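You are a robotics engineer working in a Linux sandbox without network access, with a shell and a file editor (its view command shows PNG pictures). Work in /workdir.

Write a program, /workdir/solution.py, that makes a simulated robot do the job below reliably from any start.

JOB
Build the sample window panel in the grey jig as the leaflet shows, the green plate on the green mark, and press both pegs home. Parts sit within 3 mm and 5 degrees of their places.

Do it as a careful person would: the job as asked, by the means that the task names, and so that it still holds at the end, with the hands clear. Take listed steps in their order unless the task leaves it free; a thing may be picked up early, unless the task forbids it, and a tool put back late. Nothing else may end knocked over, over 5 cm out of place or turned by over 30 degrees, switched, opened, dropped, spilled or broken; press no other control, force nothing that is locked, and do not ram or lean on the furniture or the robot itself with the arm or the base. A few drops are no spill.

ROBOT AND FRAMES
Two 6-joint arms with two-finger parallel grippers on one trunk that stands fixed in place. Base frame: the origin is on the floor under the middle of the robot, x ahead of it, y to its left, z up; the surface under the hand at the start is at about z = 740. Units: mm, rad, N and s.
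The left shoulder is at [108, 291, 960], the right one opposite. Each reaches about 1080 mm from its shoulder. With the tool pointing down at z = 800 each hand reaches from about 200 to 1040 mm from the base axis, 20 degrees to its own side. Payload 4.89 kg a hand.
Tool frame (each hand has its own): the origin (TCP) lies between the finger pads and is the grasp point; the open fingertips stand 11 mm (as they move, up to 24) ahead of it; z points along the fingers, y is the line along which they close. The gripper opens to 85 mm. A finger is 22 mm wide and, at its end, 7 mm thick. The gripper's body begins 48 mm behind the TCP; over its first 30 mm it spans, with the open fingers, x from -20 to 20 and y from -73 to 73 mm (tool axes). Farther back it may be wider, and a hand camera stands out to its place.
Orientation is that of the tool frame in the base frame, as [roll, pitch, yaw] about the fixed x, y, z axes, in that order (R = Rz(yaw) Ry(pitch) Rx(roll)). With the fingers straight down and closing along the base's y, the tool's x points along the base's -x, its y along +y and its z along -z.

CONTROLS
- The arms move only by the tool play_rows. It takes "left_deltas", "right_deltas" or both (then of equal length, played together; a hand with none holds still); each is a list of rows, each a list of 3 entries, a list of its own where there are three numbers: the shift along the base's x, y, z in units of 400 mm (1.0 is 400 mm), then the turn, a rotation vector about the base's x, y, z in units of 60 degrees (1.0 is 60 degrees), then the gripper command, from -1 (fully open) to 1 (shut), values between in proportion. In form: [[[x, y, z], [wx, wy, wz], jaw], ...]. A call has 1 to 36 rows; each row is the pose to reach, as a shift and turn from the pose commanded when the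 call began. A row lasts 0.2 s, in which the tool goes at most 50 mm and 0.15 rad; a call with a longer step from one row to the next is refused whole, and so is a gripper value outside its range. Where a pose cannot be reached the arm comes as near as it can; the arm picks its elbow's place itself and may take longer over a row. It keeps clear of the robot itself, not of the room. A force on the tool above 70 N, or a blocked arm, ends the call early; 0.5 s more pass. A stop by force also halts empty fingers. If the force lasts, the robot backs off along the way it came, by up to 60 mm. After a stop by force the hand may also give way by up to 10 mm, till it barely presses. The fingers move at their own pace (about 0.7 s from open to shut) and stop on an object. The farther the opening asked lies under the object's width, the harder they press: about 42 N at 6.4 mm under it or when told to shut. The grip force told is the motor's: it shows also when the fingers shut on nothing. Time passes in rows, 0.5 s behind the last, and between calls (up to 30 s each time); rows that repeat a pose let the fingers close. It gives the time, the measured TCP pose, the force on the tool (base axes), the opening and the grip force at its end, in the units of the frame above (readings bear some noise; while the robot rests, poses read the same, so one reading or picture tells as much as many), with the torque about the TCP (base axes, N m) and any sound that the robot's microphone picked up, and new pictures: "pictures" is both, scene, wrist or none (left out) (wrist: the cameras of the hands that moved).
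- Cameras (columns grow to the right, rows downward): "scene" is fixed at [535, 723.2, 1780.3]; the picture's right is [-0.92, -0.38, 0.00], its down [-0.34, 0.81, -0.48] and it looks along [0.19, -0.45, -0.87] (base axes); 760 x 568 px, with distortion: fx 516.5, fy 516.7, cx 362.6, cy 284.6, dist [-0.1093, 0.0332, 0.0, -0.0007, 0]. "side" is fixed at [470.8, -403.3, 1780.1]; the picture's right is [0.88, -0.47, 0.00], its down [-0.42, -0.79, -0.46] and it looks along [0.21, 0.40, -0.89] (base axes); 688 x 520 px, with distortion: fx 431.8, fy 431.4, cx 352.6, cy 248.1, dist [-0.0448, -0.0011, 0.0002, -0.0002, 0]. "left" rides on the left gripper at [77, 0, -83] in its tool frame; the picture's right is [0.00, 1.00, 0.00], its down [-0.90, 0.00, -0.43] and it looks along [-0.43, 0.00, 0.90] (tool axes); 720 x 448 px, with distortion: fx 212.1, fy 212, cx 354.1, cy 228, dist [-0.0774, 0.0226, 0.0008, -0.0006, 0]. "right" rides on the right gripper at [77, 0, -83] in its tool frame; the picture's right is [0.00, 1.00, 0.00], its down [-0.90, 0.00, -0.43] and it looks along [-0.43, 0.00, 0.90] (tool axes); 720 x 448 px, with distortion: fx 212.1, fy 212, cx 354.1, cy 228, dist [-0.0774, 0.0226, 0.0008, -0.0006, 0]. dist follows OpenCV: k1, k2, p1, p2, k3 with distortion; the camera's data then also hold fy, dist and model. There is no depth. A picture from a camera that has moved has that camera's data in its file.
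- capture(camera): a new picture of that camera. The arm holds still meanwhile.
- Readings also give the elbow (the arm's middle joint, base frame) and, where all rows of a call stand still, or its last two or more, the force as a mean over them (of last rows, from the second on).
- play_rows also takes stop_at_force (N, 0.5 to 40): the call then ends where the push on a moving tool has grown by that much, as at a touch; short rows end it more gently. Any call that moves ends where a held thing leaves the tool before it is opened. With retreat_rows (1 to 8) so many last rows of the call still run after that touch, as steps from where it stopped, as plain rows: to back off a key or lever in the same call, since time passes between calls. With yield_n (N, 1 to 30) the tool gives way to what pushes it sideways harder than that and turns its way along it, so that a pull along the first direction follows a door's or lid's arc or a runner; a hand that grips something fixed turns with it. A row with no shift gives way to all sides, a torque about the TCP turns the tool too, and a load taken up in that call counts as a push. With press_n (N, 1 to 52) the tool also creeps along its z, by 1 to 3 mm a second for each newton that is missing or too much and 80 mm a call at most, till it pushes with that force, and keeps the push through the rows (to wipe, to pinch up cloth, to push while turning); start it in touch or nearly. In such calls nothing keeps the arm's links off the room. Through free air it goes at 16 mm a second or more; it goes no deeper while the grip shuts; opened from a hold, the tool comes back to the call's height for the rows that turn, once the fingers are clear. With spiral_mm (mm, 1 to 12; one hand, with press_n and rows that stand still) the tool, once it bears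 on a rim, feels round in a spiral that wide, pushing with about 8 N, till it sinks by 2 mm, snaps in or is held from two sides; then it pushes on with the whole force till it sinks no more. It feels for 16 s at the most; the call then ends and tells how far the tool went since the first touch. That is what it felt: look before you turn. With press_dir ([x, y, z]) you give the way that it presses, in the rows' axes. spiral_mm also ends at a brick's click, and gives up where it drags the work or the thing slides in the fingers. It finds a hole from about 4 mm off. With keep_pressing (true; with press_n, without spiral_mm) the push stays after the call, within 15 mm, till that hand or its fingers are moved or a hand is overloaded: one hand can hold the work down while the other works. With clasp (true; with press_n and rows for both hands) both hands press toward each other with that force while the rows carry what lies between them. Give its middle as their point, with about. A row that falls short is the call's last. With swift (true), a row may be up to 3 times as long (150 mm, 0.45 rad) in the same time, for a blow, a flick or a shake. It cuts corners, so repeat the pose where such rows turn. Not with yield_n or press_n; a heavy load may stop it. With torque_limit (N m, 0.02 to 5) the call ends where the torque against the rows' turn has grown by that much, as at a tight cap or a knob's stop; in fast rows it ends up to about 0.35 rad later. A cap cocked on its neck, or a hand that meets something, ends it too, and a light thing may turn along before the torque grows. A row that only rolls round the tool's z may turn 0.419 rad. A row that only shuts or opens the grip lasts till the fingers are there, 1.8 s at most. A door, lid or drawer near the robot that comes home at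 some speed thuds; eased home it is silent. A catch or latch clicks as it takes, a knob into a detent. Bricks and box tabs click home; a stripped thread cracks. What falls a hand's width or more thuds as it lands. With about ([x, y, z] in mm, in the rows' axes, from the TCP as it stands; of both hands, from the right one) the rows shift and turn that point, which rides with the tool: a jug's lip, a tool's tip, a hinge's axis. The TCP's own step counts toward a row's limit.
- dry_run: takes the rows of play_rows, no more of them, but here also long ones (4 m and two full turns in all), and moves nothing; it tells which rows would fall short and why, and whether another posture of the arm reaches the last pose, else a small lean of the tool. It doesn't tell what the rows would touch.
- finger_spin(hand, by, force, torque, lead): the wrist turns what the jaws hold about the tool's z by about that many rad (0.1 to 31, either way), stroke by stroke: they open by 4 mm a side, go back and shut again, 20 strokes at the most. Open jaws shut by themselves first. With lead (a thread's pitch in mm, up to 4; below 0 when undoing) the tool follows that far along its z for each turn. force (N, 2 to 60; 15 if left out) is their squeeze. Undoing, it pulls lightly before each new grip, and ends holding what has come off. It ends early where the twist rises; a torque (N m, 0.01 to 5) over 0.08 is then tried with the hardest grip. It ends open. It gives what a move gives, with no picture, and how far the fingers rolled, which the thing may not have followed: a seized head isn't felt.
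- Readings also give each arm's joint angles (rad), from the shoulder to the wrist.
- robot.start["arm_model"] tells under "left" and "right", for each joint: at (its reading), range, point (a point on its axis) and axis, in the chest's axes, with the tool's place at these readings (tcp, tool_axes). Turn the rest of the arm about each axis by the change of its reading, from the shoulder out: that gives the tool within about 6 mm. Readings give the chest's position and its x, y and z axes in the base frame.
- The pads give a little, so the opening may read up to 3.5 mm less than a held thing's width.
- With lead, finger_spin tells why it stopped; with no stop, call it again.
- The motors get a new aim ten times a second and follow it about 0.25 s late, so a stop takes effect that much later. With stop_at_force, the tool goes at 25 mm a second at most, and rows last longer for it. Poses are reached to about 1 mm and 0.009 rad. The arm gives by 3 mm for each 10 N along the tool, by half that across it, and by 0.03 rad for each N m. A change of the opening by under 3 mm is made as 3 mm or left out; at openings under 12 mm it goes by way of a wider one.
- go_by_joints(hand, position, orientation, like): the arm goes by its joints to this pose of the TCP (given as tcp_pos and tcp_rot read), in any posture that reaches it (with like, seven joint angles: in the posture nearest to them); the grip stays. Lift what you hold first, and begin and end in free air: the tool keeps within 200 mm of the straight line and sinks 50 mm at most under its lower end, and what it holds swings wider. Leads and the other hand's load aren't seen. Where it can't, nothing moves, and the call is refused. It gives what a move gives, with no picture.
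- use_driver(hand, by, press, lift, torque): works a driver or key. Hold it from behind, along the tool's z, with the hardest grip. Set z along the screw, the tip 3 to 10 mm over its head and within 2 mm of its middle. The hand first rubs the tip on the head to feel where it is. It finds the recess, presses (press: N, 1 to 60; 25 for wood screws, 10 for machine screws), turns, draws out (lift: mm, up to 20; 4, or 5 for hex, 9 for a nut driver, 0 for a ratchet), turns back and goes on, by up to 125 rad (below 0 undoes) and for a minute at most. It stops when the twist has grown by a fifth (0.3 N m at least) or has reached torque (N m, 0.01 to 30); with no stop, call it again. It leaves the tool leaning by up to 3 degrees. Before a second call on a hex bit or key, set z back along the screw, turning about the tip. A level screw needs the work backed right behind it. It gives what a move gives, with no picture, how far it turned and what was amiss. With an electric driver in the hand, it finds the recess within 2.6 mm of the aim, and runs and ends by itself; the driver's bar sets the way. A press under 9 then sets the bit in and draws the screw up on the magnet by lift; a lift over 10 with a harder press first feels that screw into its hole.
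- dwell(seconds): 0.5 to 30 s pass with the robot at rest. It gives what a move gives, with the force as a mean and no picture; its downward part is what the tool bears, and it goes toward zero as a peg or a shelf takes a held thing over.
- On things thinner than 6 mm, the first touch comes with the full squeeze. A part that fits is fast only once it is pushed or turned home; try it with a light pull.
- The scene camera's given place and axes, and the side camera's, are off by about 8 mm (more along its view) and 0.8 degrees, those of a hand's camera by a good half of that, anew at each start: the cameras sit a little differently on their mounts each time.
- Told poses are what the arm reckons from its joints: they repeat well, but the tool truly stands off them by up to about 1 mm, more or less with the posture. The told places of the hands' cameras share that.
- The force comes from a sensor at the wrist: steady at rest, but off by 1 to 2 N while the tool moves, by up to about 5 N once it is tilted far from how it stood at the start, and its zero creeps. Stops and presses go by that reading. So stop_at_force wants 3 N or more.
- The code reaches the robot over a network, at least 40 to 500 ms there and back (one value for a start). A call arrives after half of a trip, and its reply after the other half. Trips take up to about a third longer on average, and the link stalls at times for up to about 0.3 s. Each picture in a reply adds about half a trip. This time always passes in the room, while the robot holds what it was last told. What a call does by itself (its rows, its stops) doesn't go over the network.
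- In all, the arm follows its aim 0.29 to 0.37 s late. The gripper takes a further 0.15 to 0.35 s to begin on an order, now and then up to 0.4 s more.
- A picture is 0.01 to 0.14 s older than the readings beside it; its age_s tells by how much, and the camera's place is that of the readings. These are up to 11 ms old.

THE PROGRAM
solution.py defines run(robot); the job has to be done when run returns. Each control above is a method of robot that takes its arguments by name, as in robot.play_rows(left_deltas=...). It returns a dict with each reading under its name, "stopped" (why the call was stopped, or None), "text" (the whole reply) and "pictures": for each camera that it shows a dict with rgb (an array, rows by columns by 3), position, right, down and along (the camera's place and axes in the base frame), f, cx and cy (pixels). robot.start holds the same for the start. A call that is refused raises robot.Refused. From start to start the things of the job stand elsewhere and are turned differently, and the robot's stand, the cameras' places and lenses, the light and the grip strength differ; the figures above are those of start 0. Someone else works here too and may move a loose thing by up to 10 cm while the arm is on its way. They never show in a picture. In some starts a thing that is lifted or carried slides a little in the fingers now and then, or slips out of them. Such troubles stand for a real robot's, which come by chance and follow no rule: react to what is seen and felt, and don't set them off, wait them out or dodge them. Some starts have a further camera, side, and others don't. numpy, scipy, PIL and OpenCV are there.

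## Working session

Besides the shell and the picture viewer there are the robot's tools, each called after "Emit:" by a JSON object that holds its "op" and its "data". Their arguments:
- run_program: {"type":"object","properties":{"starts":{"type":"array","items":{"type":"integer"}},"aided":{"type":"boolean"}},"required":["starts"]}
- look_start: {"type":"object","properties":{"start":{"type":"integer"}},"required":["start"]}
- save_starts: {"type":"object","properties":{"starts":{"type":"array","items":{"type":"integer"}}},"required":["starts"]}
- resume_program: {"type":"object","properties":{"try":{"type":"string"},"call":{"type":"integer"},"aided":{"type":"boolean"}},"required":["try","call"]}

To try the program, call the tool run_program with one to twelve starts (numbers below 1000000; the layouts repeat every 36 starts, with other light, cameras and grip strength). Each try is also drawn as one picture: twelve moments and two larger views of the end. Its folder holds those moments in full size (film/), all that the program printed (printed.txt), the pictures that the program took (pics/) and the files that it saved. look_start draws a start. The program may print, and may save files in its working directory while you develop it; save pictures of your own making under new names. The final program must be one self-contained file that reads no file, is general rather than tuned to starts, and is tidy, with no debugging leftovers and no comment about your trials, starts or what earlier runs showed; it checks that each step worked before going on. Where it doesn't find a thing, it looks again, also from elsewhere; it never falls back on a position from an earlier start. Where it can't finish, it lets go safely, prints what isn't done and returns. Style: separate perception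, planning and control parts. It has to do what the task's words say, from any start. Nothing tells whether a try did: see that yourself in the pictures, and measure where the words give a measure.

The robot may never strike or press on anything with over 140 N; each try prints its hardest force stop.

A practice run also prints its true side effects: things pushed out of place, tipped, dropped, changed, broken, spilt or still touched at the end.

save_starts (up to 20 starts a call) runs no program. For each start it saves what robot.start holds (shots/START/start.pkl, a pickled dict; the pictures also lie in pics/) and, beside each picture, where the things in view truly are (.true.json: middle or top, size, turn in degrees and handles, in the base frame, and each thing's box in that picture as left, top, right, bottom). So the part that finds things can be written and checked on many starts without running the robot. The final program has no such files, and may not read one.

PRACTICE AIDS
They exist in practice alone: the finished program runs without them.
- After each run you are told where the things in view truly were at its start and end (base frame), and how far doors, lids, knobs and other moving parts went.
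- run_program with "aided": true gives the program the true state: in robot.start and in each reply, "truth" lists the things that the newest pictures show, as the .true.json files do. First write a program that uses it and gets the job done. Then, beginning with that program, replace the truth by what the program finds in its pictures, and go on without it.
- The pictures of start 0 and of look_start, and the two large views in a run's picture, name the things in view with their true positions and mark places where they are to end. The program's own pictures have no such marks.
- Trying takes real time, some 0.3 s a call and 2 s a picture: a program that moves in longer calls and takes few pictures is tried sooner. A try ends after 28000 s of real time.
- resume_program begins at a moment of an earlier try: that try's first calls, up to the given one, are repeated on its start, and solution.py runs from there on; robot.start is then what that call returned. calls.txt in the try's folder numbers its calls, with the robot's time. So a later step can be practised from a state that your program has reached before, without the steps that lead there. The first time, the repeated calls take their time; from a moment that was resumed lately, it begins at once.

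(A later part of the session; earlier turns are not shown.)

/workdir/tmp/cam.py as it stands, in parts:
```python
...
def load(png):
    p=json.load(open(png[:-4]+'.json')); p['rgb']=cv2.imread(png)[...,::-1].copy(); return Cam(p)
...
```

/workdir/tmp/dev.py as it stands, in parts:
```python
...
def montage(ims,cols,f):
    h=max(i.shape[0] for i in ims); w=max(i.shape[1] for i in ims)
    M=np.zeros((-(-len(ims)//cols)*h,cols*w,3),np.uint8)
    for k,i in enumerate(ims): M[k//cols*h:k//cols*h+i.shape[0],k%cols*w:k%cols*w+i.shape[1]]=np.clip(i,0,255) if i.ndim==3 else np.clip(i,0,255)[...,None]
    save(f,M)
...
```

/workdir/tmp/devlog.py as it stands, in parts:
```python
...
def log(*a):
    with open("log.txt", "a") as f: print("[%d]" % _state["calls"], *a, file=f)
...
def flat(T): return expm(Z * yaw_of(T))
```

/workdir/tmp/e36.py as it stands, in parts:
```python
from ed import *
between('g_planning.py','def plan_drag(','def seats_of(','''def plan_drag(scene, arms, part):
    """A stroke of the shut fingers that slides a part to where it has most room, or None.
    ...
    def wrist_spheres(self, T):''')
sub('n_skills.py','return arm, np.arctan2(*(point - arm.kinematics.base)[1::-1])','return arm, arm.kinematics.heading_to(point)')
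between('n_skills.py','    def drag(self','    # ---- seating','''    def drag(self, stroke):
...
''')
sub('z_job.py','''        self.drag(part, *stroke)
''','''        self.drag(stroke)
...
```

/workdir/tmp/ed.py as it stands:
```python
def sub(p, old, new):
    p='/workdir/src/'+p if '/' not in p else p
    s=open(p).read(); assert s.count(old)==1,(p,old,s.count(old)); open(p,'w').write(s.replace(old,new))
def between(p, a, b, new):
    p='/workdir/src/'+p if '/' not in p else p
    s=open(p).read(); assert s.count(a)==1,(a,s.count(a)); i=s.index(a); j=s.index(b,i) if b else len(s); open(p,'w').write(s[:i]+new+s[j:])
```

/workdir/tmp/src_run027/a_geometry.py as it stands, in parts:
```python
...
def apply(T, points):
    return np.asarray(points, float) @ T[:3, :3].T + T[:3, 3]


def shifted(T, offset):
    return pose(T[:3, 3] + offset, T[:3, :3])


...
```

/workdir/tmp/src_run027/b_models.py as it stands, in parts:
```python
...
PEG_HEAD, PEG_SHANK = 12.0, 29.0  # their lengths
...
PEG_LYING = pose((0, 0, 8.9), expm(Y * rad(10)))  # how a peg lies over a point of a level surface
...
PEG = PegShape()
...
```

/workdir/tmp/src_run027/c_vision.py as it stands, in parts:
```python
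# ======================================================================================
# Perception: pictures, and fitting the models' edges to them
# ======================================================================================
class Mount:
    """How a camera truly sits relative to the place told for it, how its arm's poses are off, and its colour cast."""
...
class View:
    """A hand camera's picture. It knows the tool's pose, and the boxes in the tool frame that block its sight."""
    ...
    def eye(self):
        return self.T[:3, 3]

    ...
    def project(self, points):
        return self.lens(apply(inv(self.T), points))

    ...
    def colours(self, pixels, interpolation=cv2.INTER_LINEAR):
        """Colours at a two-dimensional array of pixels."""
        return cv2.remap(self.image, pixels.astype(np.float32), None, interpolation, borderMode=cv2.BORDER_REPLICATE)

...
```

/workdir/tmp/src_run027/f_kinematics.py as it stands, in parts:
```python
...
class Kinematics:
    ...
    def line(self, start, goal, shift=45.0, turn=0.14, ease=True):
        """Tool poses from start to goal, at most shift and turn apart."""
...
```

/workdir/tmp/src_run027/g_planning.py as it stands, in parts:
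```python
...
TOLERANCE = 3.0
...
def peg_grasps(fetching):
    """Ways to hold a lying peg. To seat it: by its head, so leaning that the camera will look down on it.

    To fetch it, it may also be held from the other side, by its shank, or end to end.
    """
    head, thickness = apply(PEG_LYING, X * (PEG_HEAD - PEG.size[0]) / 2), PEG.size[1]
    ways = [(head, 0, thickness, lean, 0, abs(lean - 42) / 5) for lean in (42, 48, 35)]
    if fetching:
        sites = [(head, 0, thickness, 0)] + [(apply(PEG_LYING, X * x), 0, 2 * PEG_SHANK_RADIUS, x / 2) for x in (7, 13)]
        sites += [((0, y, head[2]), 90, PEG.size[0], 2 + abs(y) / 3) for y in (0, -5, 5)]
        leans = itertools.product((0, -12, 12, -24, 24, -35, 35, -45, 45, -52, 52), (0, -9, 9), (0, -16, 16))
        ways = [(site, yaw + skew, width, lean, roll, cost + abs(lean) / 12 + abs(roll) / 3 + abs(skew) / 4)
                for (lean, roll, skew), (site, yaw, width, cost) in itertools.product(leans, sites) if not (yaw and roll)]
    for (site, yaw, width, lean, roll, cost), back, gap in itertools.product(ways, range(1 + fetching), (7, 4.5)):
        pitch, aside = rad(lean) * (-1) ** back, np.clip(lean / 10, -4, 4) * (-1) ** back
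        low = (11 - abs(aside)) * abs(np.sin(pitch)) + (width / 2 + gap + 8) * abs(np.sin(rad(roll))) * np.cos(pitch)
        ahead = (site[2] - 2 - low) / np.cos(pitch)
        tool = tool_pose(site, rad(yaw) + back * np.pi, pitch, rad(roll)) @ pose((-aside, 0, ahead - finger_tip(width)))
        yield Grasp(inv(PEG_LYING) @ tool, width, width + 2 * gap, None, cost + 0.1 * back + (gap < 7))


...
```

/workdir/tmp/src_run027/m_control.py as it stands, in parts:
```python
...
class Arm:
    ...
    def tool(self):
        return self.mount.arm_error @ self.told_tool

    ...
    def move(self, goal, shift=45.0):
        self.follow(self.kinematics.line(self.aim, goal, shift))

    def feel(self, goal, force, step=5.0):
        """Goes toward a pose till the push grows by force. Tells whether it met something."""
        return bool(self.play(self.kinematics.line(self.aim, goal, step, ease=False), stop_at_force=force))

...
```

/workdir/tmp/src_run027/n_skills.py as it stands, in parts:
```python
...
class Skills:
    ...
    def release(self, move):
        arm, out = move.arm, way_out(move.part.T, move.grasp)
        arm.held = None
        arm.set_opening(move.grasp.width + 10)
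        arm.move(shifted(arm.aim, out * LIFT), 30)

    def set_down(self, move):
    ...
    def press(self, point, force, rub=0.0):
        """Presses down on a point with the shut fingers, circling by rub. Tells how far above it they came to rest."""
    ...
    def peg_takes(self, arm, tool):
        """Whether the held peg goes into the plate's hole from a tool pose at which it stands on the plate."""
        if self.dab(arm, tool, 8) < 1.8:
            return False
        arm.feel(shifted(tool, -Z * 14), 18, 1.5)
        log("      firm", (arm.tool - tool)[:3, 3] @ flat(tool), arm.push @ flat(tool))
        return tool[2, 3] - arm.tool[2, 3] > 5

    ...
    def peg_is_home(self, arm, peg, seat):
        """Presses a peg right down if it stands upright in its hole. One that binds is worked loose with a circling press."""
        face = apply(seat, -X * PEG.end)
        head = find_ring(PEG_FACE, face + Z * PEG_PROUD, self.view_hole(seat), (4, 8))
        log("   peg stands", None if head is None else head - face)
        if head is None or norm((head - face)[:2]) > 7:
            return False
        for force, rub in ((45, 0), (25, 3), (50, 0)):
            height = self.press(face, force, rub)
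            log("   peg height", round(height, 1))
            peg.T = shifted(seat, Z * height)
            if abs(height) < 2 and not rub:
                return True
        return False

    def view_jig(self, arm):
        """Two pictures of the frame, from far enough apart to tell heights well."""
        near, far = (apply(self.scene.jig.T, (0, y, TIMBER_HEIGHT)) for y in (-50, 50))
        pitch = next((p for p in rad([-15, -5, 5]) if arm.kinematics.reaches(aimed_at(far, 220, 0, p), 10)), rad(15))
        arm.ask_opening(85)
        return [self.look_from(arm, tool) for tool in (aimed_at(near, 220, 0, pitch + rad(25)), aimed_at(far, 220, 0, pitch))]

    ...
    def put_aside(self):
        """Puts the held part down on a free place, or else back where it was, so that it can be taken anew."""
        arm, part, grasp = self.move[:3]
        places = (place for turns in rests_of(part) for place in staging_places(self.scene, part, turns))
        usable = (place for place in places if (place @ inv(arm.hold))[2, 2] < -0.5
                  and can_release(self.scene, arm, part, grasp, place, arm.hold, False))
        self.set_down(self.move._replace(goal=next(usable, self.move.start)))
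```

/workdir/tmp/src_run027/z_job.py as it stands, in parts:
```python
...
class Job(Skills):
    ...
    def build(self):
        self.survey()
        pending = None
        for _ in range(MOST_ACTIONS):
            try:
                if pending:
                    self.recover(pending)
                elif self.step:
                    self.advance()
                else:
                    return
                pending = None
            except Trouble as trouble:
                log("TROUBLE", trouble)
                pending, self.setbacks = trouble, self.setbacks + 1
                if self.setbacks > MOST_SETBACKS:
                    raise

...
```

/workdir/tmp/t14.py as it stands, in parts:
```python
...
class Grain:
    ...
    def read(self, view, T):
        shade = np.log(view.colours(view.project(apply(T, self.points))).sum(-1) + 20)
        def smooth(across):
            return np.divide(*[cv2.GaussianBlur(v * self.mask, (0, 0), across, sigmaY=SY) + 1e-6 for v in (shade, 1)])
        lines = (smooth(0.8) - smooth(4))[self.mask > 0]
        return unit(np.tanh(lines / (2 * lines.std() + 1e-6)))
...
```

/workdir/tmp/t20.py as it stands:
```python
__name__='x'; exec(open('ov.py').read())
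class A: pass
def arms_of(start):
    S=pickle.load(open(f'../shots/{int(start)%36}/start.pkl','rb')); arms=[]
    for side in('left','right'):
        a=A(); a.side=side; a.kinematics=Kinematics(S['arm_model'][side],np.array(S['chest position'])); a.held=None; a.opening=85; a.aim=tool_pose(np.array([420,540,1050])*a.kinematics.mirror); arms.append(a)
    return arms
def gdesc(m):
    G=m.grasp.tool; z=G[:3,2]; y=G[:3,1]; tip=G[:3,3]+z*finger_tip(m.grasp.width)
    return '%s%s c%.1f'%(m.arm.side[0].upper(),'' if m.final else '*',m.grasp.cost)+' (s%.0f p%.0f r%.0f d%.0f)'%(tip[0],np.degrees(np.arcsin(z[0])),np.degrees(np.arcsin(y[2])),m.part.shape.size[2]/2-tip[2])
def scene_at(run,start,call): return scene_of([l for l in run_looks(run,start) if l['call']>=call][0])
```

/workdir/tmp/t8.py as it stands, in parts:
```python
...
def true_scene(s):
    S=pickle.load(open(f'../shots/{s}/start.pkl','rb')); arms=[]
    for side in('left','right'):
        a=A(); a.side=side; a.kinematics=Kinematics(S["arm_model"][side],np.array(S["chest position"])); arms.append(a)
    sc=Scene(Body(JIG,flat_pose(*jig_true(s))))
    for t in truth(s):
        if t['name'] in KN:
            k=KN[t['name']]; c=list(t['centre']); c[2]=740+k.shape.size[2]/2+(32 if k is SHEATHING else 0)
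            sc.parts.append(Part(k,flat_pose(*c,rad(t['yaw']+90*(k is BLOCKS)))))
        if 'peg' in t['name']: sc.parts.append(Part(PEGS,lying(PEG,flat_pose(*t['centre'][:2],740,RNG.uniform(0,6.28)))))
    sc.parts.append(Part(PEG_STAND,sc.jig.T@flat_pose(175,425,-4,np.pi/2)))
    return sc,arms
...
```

```bash
cd /workdir/tmp; cat > t41.py <<'EOF'
__name__='x'; exec(open('t20.py').read())
ims=[]
for s in (0,8,18,16):
    S=pickle.load(open(f'../shots/{s}/start.pkl','rb')); v=View(S['pictures']['scene'],Mount(),np.eye(4),np.zeros((0,2,3)))
    xs,ys=np.arange(100,1400,2.5),np.arange(-1000,1100,2.5); P=np.stack(np.broadcast_arrays(xs[::-1,None],ys[None,::-1],740.),-1)
    im=np.clip(v.colours(v.project(P)),0,255).astype(np.uint8).copy()
    for x in range(200,1400,100): r=int((xs[-1]-x)/2.5); cv2.line(im,(0,r),(12,r),(255,255,0),1); cv2.putText(im,str(x),(14,r+4),0,.4,(255,255,0),1)
    for y in range(-800,1100,200): c=int((ys[-1]-y)/2.5); cv2.line(im,(c,0),(c,12),(255,255,0),1); cv2.putText(im,str(y),(c-12,26),0,.4,(255,255,0),1)
    ims.append(im)
montage(ims,2,'a.png')
EOF
python3 t41.py
```

```text
(no output)
```

View /workdir/tmp/a.png

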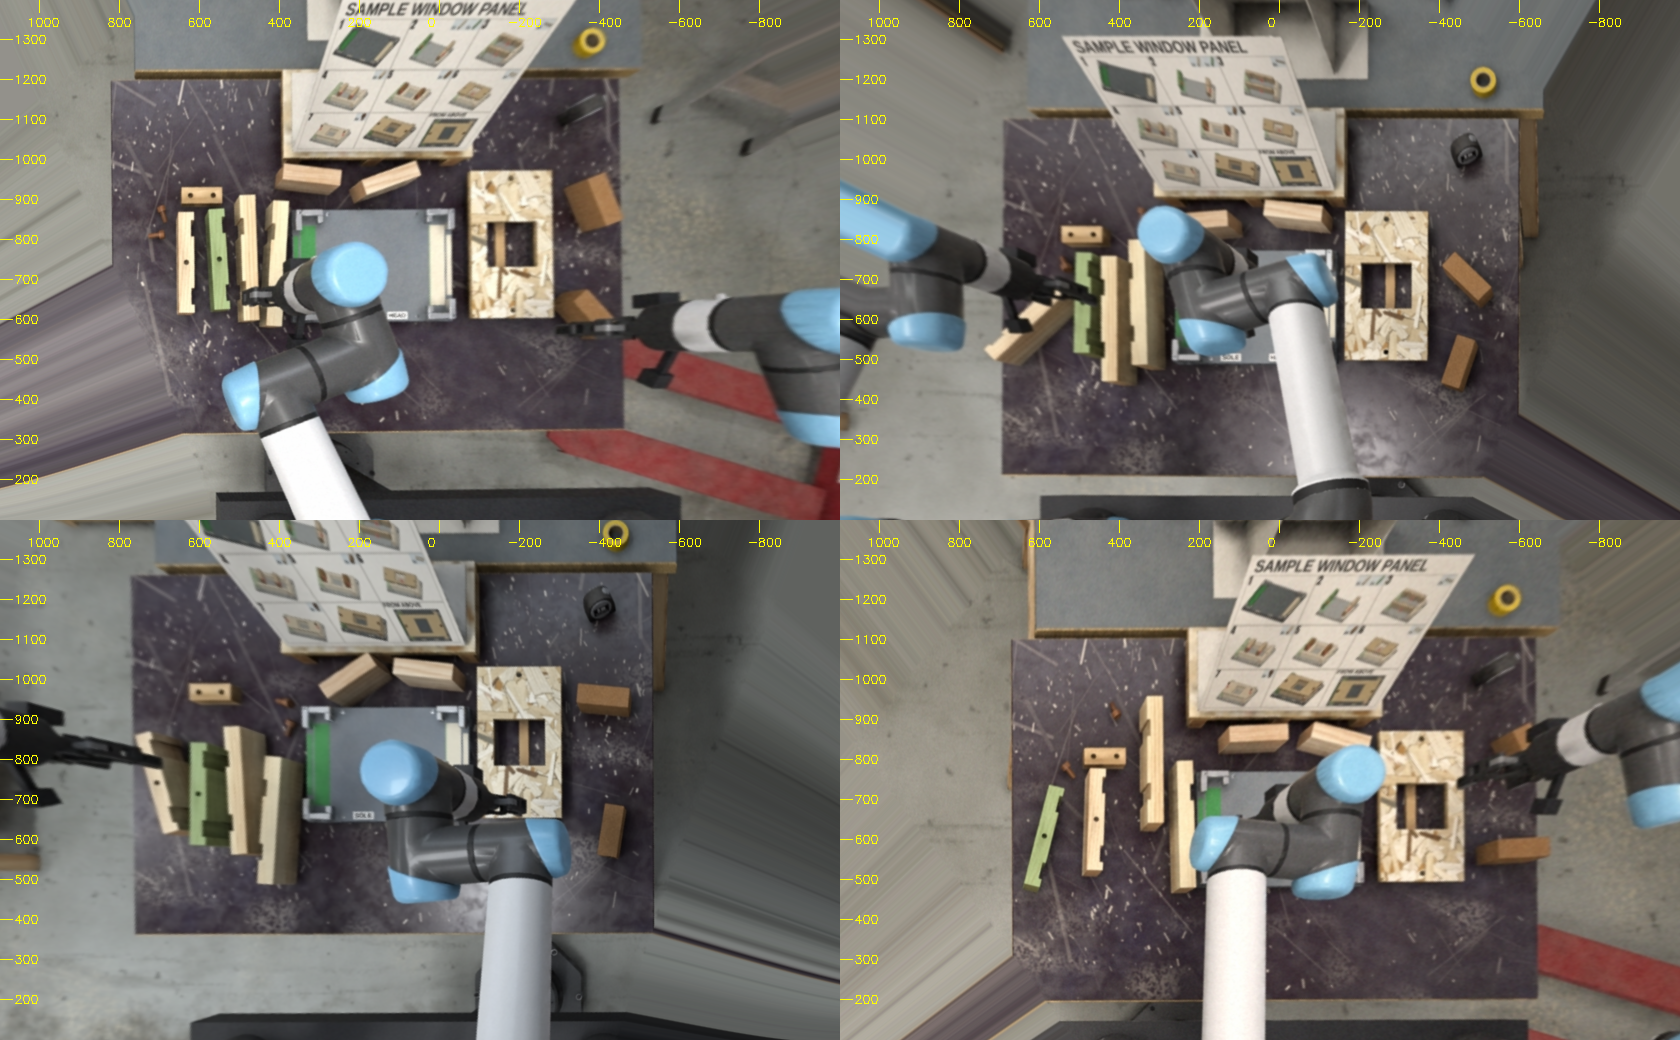

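```bash
cd /workdir/tmp; cat > e37.py <<'EOF'
from ed import *
sub('n_skills.py','''        log("      firm", (arm.tool - tool)[:3, 3] @ flat(tool), arm.push @ flat(tool))
        return tool[2, 3] - arm.tool[2, 3] > 5''','''        log("      firm", (arm.tool - tool)[:3, 3] @ flat(tool), arm.push @ flat(tool))
        return tool[2, 3] - arm.tool[2, 3] > 3.8''')
sub('g_planning.py','''apply(PEG_LYING, X * (PEG_HEAD - PEG.size[0]) / 2), PEG.size[1]''','''apply(PEG_LYING, X * (PEG_HEAD / 2 - 1 - PEG.end)), PEG.size[1]''')
between('n_skills.py','''        for force, rub in ((45, 0), (25, 3), (50, 0)):''','''    def view_jig(''','''        for force, rub, leeway in ((45, 0, 1.8), (25, 3, 0), (50, 0, TOLERANCE)):
            height = self.press(face, force, rub)
            log("   peg height", round(height, 1))
            peg.T = shifted(seat, Z * height)
            if abs(height) < leeway:
                return True
        return False

''')
sub('n_skills.py','''        self.set_down(self.move._replace(goal=next(usable, self.move.start)))''','''        try:
            self.set_down(self.move._replace(goal=next(usable, self.move.start)))
        except NoWay:
            arm.feel(shifted(arm.aim, Z * (self.scene.table_z - arm.aim[2, 3])), 4)
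            self.release(self.move)
            raise''')
sub('n_skills.py','''"""Puts the held part down on a free place, or else back where it was, so that it can be taken anew."""''','''"""Puts the held part down on a free place, or back where it was, or with no way to either, straight down."""''')
sub('z_job.py','''            except Trouble as trouble:
                log("TROUBLE", trouble)''','''            except (Trouble, ValueError) as trouble:  # the latter from a fit that had nothing to go on
                log("TROUBLE", trouble if isinstance(trouble, Trouble) else __import__("traceback").format_exc())''')
sub('z_job.py','''    except Trouble as trouble:
        print("Stopped:"''','''    except (Trouble, ValueError) as trouble:
        print("Stopped:"''')
EOF
python3 e37.py; cat > cfg.py <<'EOF'

_SEED = 2
_CHANCE = {"sole": 0.15, "head": 0.15, "stud": 0.2, "trim": 0.25, "insu": 0.2, "boar": 0.3, "peg": 0.45}
EOF
cd ..; ./build.sh tmp/devlog.py tmp/cfg.py tmp/drops.py; python3 tmp/lint.py; cd tmp; timeout 300 python3 t21.py plan | grep -c FAIL
```

```text
undefined {}
unknown attrs {'arm': 1871, 'goal': 1877, 'final': 2143, 'face': 1363, 'width': 1388, 'grasp': 1836, 'cost': 2390, 'SIDEWAYS': 592, 'GRAIN_STEPS': 602, 'start': 1400, '_replace': 2161}
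unused []
long lines 14 lines 2474
1
```

Emit:
{"op": "run_program", "data": {"starts": [18,19,20,21,22,23,24,25,26,27,28,29]}}

```text
start 18: the program ran to its end; ended at 1338 s after 571 calls; force stops 0; side effects: none; picture: runs/028_start18/film.png
truly, at the start (base frame, mm): sole plate middle [701.0, 524.0, 771.0], turned 179.0 degrees; head plate middle [727.0, 621.0, 771.0], turned -165.0 degrees; wall stud middle [638.0, 359.0, 771.0], turned -4.0 degrees; window trimmer middle [976.0, 173.0, 771.0], turned -56.0 degrees; insulation block middle [612.0, -440.0, 770.0], turned 81.0 degrees; wall stud middle [709.0, 437.0, 771.0], turned 3.0 degrees; window trimmer middle [990.0, -4.0, 771.0], turned -96.0 degrees; insulation block middle [927.0, -424.0, 770.0], turned 174.0 degrees; sheathing board middle [825.0, -220.0, 776.0], turned 0.0 degrees; oak peg middle [936.0, 370.0, 749.0], turned 27.0 degrees; oak peg middle [872.0, 357.0, 749.0], turned 87.0 degrees
truly, at the end (base frame, mm): sole plate middle [780.0, 271.0, 789.0], turned -180.0 degrees; head plate middle [780.0, -52.0, 789.0], turned 0.0 degrees; wall stud middle [861.0, 110.0, 789.0], turned 90.0 degrees; window trimmer middle [780.0, 185.0, 789.0], turned 0.0 degrees; insulation block middle [780.0, 228.0, 788.0], turned -90.0 degrees; wall stud middle [699.0, 110.0, 789.0], turned -90.0 degrees; window trimmer middle [780.0, 35.0, 789.0], turned -180.0 degrees; insulation block middle [779.0, -8.0, 788.0], turned -90.0 degrees; sheathing board middle [779.0, 110.0, 825.0], turned -90.0 degrees; oak peg middle [780.0, 271.0, 823.0], turned 136.0 degrees; oak peg middle [780.0, -52.0, 823.0], turned 107.0 degrees
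The panel is built.

start 19: the program ran to its end; ended at 1597 s after 631 calls; force stops 0; side effects: none; picture: runs/028_start19/film.png
truly, at the start (base frame, mm): sole plate middle [551.0, 554.0, 771.0], turned 176.0 degrees; head plate middle [571.0, 685.0, 771.0], turned 146.0 degrees; wall stud middle [903.0, 504.0, 771.0], turned 88.0 degrees; window trimmer middle [879.0, 211.0, 771.0], turned -95.0 degrees; insulation block middle [430.0, -327.0, 770.0], turned 53.0 degrees; wall stud middle [700.0, 468.0, 771.0], turned 170.0 degrees; window trimmer middle [904.0, 37.0, 771.0], turned -95.0 degrees; insulation block middle [894.0, -326.0, 770.0], turned 86.0 degrees; sheathing board middle [725.0, -170.0, 776.0], turned 0.0 degrees; oak peg middle [1044.0, 444.0, 749.0], turned 101.0 degrees; oak peg middle [879.0, 713.0, 749.0], turned 125.0 degrees
truly, at the end (base frame, mm): sole plate middle [680.0, 321.0, 789.0], turned 180.0 degrees; head plate middle [680.0, -2.0, 789.0], turned 0.0 degrees; wall stud middle [762.0, 160.0, 789.0], turned 90.0 degrees; window trimmer middle [680.0, 85.0, 789.0], turned 180.0 degrees; insulation block middle [681.0, 279.0, 788.0], turned -90.0 degrees; wall stud middle [599.0, 160.0, 789.0], turned -90.0 degrees; window trimmer middle [680.0, 235.0, 789.0], turned 180.0 degrees; insulation block middle [679.0, 42.0, 788.0], turned 90.0 degrees; sheathing board middle [680.0, 160.0, 825.0], turned -90.0 degrees; oak peg middle [1063.0, 406.0, 749.0], turned 62.0 degrees; oak peg middle [680.0, 321.0, 822.0], turned -173.0 degrees
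Stopped: no hand can take the peg
Not in place: 1 x peg

start 20: the program ran to its end; ended at 38 s after 15 calls; force stops 0; side effects: none; picture: runs/028_start20/film.png
truly, at the start (base frame, mm): sole plate middle [645.0, 502.0, 771.0], turned -180.0 degrees; head plate middle [629.0, 649.0, 771.0], turned 123.0 degrees; wall stud middle [712.0, 362.0, 771.0], turned 3.0 degrees; window trimmer middle [890.0, 244.0, 771.0], turned -93.0 degrees; insulation block middle [616.0, -451.0, 770.0], turned 56.0 degrees; wall stud middle [649.0, 435.0, 771.0], turned 2.0 degrees; window trimmer middle [875.0, -21.0, 771.0], turned -83.0 degrees; insulation block middle [776.0, -438.0, 770.0], turned 156.0 degrees; sheathing board middle [725.0, -220.0, 776.0], turned 0.0 degrees; oak peg middle [988.0, 455.0, 749.0], turned -38.0 degrees; oak peg middle [788.0, 573.0, 749.0], turned -49.0 degrees
truly, at the end (base frame, mm): sole plate middle [645.0, 502.0, 771.0], turned -180.0 degrees; head plate middle [629.0, 649.0, 771.0], turned 123.0 degrees; wall stud middle [712.0, 362.0, 771.0], turned 3.0 degrees; window trimmer middle [890.0, 244.0, 771.0], turned -93.0 degrees; insulation block middle [616.0, -451.0, 770.0], turned 56.0 degrees; wall stud middle [649.0, 435.0, 771.0], turned 2.0 degrees; window trimmer middle [875.0, -21.0, 771.0], turned -83.0 degrees; insulation block middle [776.0, -438.0, 770.0], turned 156.0 degrees; sheathing board middle [725.0, -220.0, 776.0], turned 0.0 degrees; oak peg middle [988.0, 455.0, 749.0], turned -38.0 degrees; oak peg middle [788.0, 573.0, 749.0], turned -49.0 degrees
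Stopped: the left camera could not be fitted to the jig
Not in place: 1 x sole plate, 1 x head plate, 2 x stud, 2 x trimmer, 2 x insulation block, 1 x board, 2 x peg

start 21: the program ran to its end; ended at 1164 s after 533 calls; force stops 0; side effects: none; picture: runs/028_start21/film.png
truly, at the start (base frame, mm): sole plate middle [724.0, 408.0, 771.0], turned -179.0 degrees; head plate middle [672.0, 494.0, 771.0], turned 170.0 degrees; wall stud middle [756.0, 258.0, 771.0], turned -5.0 degrees; window trimmer middle [957.0, 295.0, 771.0], turned -84.0 degrees; insulation block middle [685.0, -533.0, 770.0], turned -55.0 degrees; wall stud middle [765.0, 336.0, 771.0], turned 1.0 degrees; window trimmer middle [942.0, -15.0, 771.0], turned -92.0 degrees; insulation block middle [845.0, -472.0, 770.0], turned -84.0 degrees; sheathing board middle [775.0, -320.0, 776.0], turned 0.0 degrees; oak peg middle [962.0, 156.0, 749.0], turned 129.0 degrees; oak peg middle [938.0, 555.0, 749.0], turned 98.0 degrees
truly, at the end (base frame, mm): sole plate middle [730.0, 171.0, 789.0], turned 180.0 degrees; head plate middle [730.0, -151.0, 789.0], turned 0.0 degrees; wall stud middle [811.0, 10.0, 789.0], turned 90.0 degrees; window trimmer middle [730.0, 85.0, 789.0], turned 180.0 degrees; insulation block middle [731.0, -107.0, 788.0], turned -90.0 degrees; wall stud middle [649.0, 10.0, 789.0], turned -90.0 degrees; window trimmer middle [730.0, -65.0, 789.0], turned 180.0 degrees; insulation block middle [730.0, 129.0, 788.0], turned -90.0 degrees; sheathing board middle [731.0, 10.0, 825.0], turned 90.0 degrees; oak peg middle [730.0, -151.0, 823.0], turned 143.0 degrees; oak peg middle [730.0, 171.0, 823.0], turned 138.0 degrees
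The panel is built.

start 22: the program ran to its end; ended at 1547 s after 668 calls; force stops 0; side effects: none; picture: runs/028_start22/film.png
truly, at the start (base frame, mm): sole plate middle [723.0, 537.0, 771.0], turned 178.0 degrees; head plate middle [746.0, 674.0, 771.0], turned 146.0 degrees; wall stud middle [770.0, 410.0, 771.0], turned 1.0 degrees; window trimmer middle [915.0, 260.0, 771.0], turned -88.0 degrees; insulation block middle [537.0, -396.0, 770.0], turned 168.0 degrees; wall stud middle [750.0, 472.0, 771.0], turned 178.0 degrees; window trimmer middle [949.0, 69.0, 771.0], turned -84.0 degrees; insulation block middle [887.0, -370.0, 770.0], turned -9.0 degrees; sheathing board middle [775.0, -170.0, 776.0], turned 0.0 degrees; oak peg middle [918.0, 648.0, 749.0], turned 21.0 degrees; oak peg middle [1088.0, 535.0, 749.0], turned -141.0 degrees
truly, at the end (base frame, mm): 
The panel is built.

start 23: the program ran to its end; ended at 1192 s after 519 calls; force stops 0; side effects: none; picture: runs/028_start23/film.png
truly, at the start (base frame, mm): sole plate middle [652.0, 544.0, 771.0], turned -174.0 degrees; head plate middle [675.0, 620.0, 771.0], turned -179.0 degrees; wall stud middle [688.0, 436.0, 771.0], turned 2.0 degrees; window trimmer middle [893.0, 238.0, 771.0], turned 89.0 degrees; insulation block middle [907.0, -352.0, 770.0], turned 71.0 degrees; wall stud middle [970.0, 618.0, 771.0], turned -80.0 degrees; window trimmer middle [884.0, 17.0, 771.0], turned -98.0 degrees; insulation block middle [697.0, -353.0, 770.0], turned -96.0 degrees; sheathing board middle [725.0, -170.0, 776.0], turned 0.0 degrees; oak peg middle [566.0, 723.0, 749.0], turned 93.0 degrees; oak peg middle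 [893.0, 441.0, 749.0], turned -7.0 degrees
truly, at the end (base frame, mm): sole plate middle [681.0, 321.0, 789.0], turned 180.0 degrees; head plate middle [680.0, -1.0, 789.0], turned 0.0 degrees; wall stud middle [599.0, 160.0, 789.0], turned -90.0 degrees; window trimmer middle [680.0, 85.0, 789.0], turned 0.0 degrees; insulation block middle [680.0, 42.0, 788.0], turned 90.0 degrees; wall stud middle [762.0, 160.0, 789.0], turned 90.0 degrees; window trimmer middle [680.0, 235.0, 789.0], turned -180.0 degrees; insulation block middle [680.0, 279.0, 788.0], turned -90.0 degrees; sheathing board middle [680.0, 161.0, 825.0], turned -90.0 degrees; oak peg middle [681.0, 321.0, 823.0], turned 121.0 degrees; oak peg middle [680.0, -1.0, 823.0], turned -104.0 degrees
The panel is built.

start 24: the program ran to its end; ended at 1682 s after 702 calls; force stops 0; side effects: none; picture: runs/028_start24/film.png
truly, at the start (base frame, mm): sole plate middle [581.0, 501.0, 771.0], turned 177.0 degrees; head plate middle [655.0, 579.0, 771.0], turned -180.0 degrees; wall stud middle [706.0, 351.0, 771.0], turned 0.0 degrees; window trimmer middle [910.0, 419.0, 771.0], turned -4.0 degrees; insulation block middle [636.0, -453.0, 770.0], turned 100.0 degrees; wall stud middle [636.0, 430.0, 771.0], turned 2.0 degrees; window trimmer middle [879.0, -32.0, 771.0], turned -73.0 degrees; insulation block middle [935.0, -438.0, 770.0], turned 149.0 degrees; sheathing board middle [725.0, -220.0, 776.0], turned 0.0 degrees; oak peg middle [784.0, 507.0, 749.0], turned 57.0 degrees; oak peg middle [710.0, 648.0, 749.0], turned -85.0 degrees
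truly, at the end (base frame, mm): sole plate middle [680.0, 271.0, 789.0], turned 180.0 degrees; head plate middle [680.0, -52.0, 789.0], turned 0.0 degrees; wall stud middle [599.0, 109.0, 789.0], turned -90.0 degrees; window trimmer middle [680.0, 184.0, 789.0], turned 180.0 degrees; insulation block middle [679.0, 228.0, 788.0], turned 90.0 degrees; wall stud middle [761.0, 110.0, 789.0], turned 90.0 degrees; window trimmer middle [680.0, 35.0, 789.0], turned 0.0 degrees; insulation block middle [679.0, -9.0, 788.0], turned -90.0 degrees; sheathing board middle [680.0, 111.0, 825.0], turned 90.0 degrees; oak peg middle [680.0, 271.0, 822.0], turned 9.0 degrees; oak peg middle [714.0, 91.0, 767.0], turned 85.0 degrees
Stopped: the peg is not where it was
Not in place: 1 x peg

start 25: the program ran to its end; ended at 1991 s after 804 calls; force stops 0; side effects: none; picture: runs/028_start25/film.png
truly, at the start (base frame, mm): sole plate middle [580.0, 493.0, 771.0], turned -173.0 degrees; head plate middle [754.0, 626.0, 771.0], turned 17.0 degrees; wall stud middle [640.0, 353.0, 771.0], turned -175.0 degrees; window trimmer middle [924.0, 154.0, 771.0], turned -118.0 degrees; insulation block middle [686.0, -460.0, 770.0], turned -27.0 degrees; wall stud middle [757.0, 423.0, 771.0], turned 0.0 degrees; window trimmer middle [906.0, -10.0, 771.0], turned -89.0 degrees; insulation block middle [852.0, -438.0, 770.0], turned 39.0 degrees; sheathing board middle [775.0, -220.0, 776.0], turned 0.0 degrees; oak peg middle [767.0, 512.0, 749.0], turned -6.0 degrees; oak peg middle [1028.0, 478.0, 749.0], turned 103.0 degrees
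truly, at the end (base frame, mm): sole plate middle [730.0, 271.0, 789.0], turned -180.0 degrees; head plate middle [730.0, -51.0, 789.0], turned 0.0 degrees; wall stud middle [811.0, 109.0, 789.0], turned 90.0 degrees; window trimmer middle [730.0, 184.0, 789.0], turned -180.0 degrees; insulation block middle [729.0, 227.0, 788.0], turned -90.0 degrees; wall stud middle [649.0, 109.0, 789.0], turned -90.0 degrees; window trimmer middle [729.0, 35.0, 789.0], turned 0.0 degrees; insulation block middle [729.0, -8.0, 788.0], turned 90.0 degrees; sheathing board middle [730.0, 110.0, 825.0], turned -90.0 degrees; oak peg middle [730.0, 287.0, 850.0], turned 26.0 degrees; oak peg middle [1028.0, 478.0, 749.0], turned 103.0 degrees
Stopped: the peg is not where it was
Not in place: 2 x peg

start 26: the program ran to its end; ended at 1252 s after 549 calls; force stops 0; side effects: none; picture: runs/028_start26/film.png
truly, at the start (base frame, mm): sole plate middle [521.0, 548.0, 771.0], turned 175.0 degrees; head plate middle [563.0, 656.0, 771.0], turned -176.0 degrees; wall stud middle [609.0, 414.0, 771.0], turned -1.0 degrees; window trimmer middle [900.0, 472.0, 771.0], turned -177.0 degrees; insulation block middle [488.0, -389.0, 770.0], turned -134.0 degrees; wall stud middle [659.0, 481.0, 771.0], turned 0.0 degrees; window trimmer middle [840.0, 56.0, 771.0], turned -92.0 degrees; insulation block middle [667.0, -356.0, 770.0], turned -150.0 degrees; sheathing board middle [675.0, -170.0, 776.0], turned 0.0 degrees; oak peg middle [705.0, 547.0, 749.0], turned 101.0 degrees; oak peg middle [875.0, 652.0, 749.0], turned -41.0 degrees
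truly, at the end (base frame, mm): 
The panel is built.

start 27: the program ran to its end; ended at 2620 s after 1108 calls; force stops 0; side effects: none; picture: runs/028_start27/film.png
truly, at the start (base frame, mm): sole plate middle [625.0, 500.0, 771.0], turned 179.0 degrees; head plate middle [525.0, 604.0, 771.0], turned 22.0 degrees; wall stud middle [636.0, 350.0, 771.0], turned -1.0 degrees; window trimmer middle [835.0, 202.0, 771.0], turned -99.0 degrees; insulation block middle [477.0, -399.0, 770.0], turned 102.0 degrees; wall stud middle [608.0, 431.0, 771.0], turned -4.0 degrees; window trimmer middle [819.0, 41.0, 771.0], turned -95.0 degrees; insulation block middle [748.0, -394.0, 770.0], turned 112.0 degrees; sheathing board middle [675.0, -220.0, 776.0], turned 0.0 degrees; oak peg middle [766.0, 655.0, 749.0], turned 146.0 degrees; oak peg middle [904.0, 601.0, 749.0], turned 137.0 degrees
truly, at the end (base frame, mm): sole plate middle [631.0, 270.0, 789.0], turned 0.0 degrees; head plate middle [630.0, -52.0, 789.0], turned 0.0 degrees; wall stud middle [549.0, 109.0, 789.0], turned -90.0 degrees; window trimmer middle [630.0, 184.0, 789.0], turned -180.0 degrees; insulation block middle [631.0, -9.0, 788.0], turned 90.0 degrees; wall stud middle [712.0, 109.0, 789.0], turned 90.0 degrees; window trimmer middle [630.0, 34.0, 789.0], turned -180.0 degrees; insulation block middle [632.0, 227.0, 788.0], turned 90.0 degrees; sheathing board middle [633.0, 107.0, 825.0], turned 89.0 degrees; oak peg middle [393.0, 107.0, 749.0], turned 19.0 degrees; oak peg middle [904.0, 601.0, 749.0], turned 137.0 degrees
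Stopped: the peg did not find the plate's hole
Not in place: 2 x peg

start 28: the program ran to its end; ended at 1070 s after 481 calls; force stops 0; side effects: none; picture: runs/028_start28/film.png
truly, at the start (base frame, mm): sole plate middle [712.0, 460.0, 771.0], turned 177.0 degrees; head plate middle [995.0, 589.0, 771.0], turned 179.0 degrees; wall stud middle [755.0, 303.0, 771.0], turned 0.0 degrees; window trimmer middle [939.0, 175.0, 771.0], turned -87.0 degrees; insulation block middle [673.0, -471.0, 770.0], turned -102.0 degrees; wall stud middle [687.0, 366.0, 771.0], turned 0.0 degrees; window trimmer middle [930.0, -34.0, 771.0], turned -84.0 degrees; insulation block middle [848.0, -486.0, 770.0], turned -116.0 degrees; sheathing board middle [775.0, -270.0, 776.0], turned 0.0 degrees; oak peg middle [1090.0, 370.0, 749.0], turned 57.0 degrees; oak peg middle [747.0, 577.0, 749.0], turned -108.0 degrees
truly, at the end (base frame, mm): sole plate middle [730.0, 221.0, 789.0], turned 180.0 degrees; head plate middle [731.0, -101.0, 789.0], turned 0.0 degrees; wall stud middle [811.0, 59.0, 789.0], turned 90.0 degrees; window trimmer middle [730.0, 134.0, 789.0], turned 180.0 degrees; insulation block middle [731.0, 177.0, 788.0], turned 90.0 degrees; wall stud middle [649.0, 60.0, 789.0], turned -90.0 degrees; window trimmer middle [730.0, -15.0, 789.0], turned 0.0 degrees; insulation block middle [730.0, -59.0, 788.0], turned -90.0 degrees; sheathing board middle [731.0, 60.0, 825.0], turned 90.0 degrees; oak peg middle [731.0, -101.0, 823.0], turned 129.0 degrees; oak peg middle [730.0, 221.0, 823.0], turned -140.0 degrees
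The panel is built.

start 29: the program ran to its end; ended at 2019 s after 767 calls; force stops 0; side effects: none; picture: runs/028_start29/film.png
truly, at the start (base frame, mm): sole plate middle [712.0, 534.0, 771.0], turned -169.0 degrees; head plate middle [746.0, 683.0, 771.0], turned 13.0 degrees; wall stud middle [732.0, 355.0, 771.0], turned -1.0 degrees; window trimmer middle [932.0, 250.0, 771.0], turned -96.0 degrees; insulation block middle [765.0, -448.0, 770.0], turned -133.0 degrees; wall stud middle [637.0, 429.0, 771.0], turned 4.0 degrees; window trimmer middle [939.0, -3.0, 771.0], turned -98.0 degrees; insulation block middle [928.0, -388.0, 770.0], turned 87.0 degrees; sheathing board middle [775.0, -220.0, 776.0], turned 0.0 degrees; oak peg middle [952.0, 368.0, 749.0], turned 27.0 degrees; oak peg middle [967.0, 618.0, 749.0], turned 20.0 degrees
truly, at the end (base frame, mm): sole plate middle [730.0, 271.0, 789.0], turned 180.0 degrees; head plate middle [730.0, -52.0, 789.0], turned 0.0 degrees; wall stud middle [811.0, 109.0, 789.0], turned 90.0 degrees; window trimmer middle [730.0, 184.0, 789.0], turned 180.0 degrees; insulation block middle [730.0, -8.0, 788.0], turned -90.0 degrees; wall stud middle [649.0, 109.0, 789.0], turned -90.0 degrees; window trimmer middle [730.0, 34.0, 789.0], turned 180.0 degrees; insulation block middle [730.0, 228.0, 788.0], turned 90.0 degrees; sheathing board middle [729.0, 110.0, 825.0], turned -90.0 degrees; oak peg middle [730.0, 271.0, 822.0], turned -18.0 degrees; oak peg middle [737.0, -35.0, 850.0], turned 50.0 degrees
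Stopped: a peg was not found
Not in place: 1 x peg
```

```bash
cd /workdir; cat runs/028_start20/log.txt | cut -c1-200; ls runs/028_start20/pics; cd tmp; cat > t42.py <<'EOF'
__name__='x'; exec(open('t24.py').read())
import glob
fs=sorted(glob.glob('/workdir/runs/028_start20/pics/*left.png')); ims=[cv2.imread(f)[...,::-1].copy() for f in fs]
montage(ims,2,'a.png')
EOF
python3 t42.py
```

```text
000_left.json
000_left.png
000_right.json
000_right.png
000_scene.json
000_scene.png
000_side.json
000_side.png
004_left.json
004_left.png
008_left.json
008_left.png
012_left.json
012_left.png
015_left.json
015_left.png
019_left.json
019_left.pngcat: runs/028_start20/log.txt: No such file or directory
```

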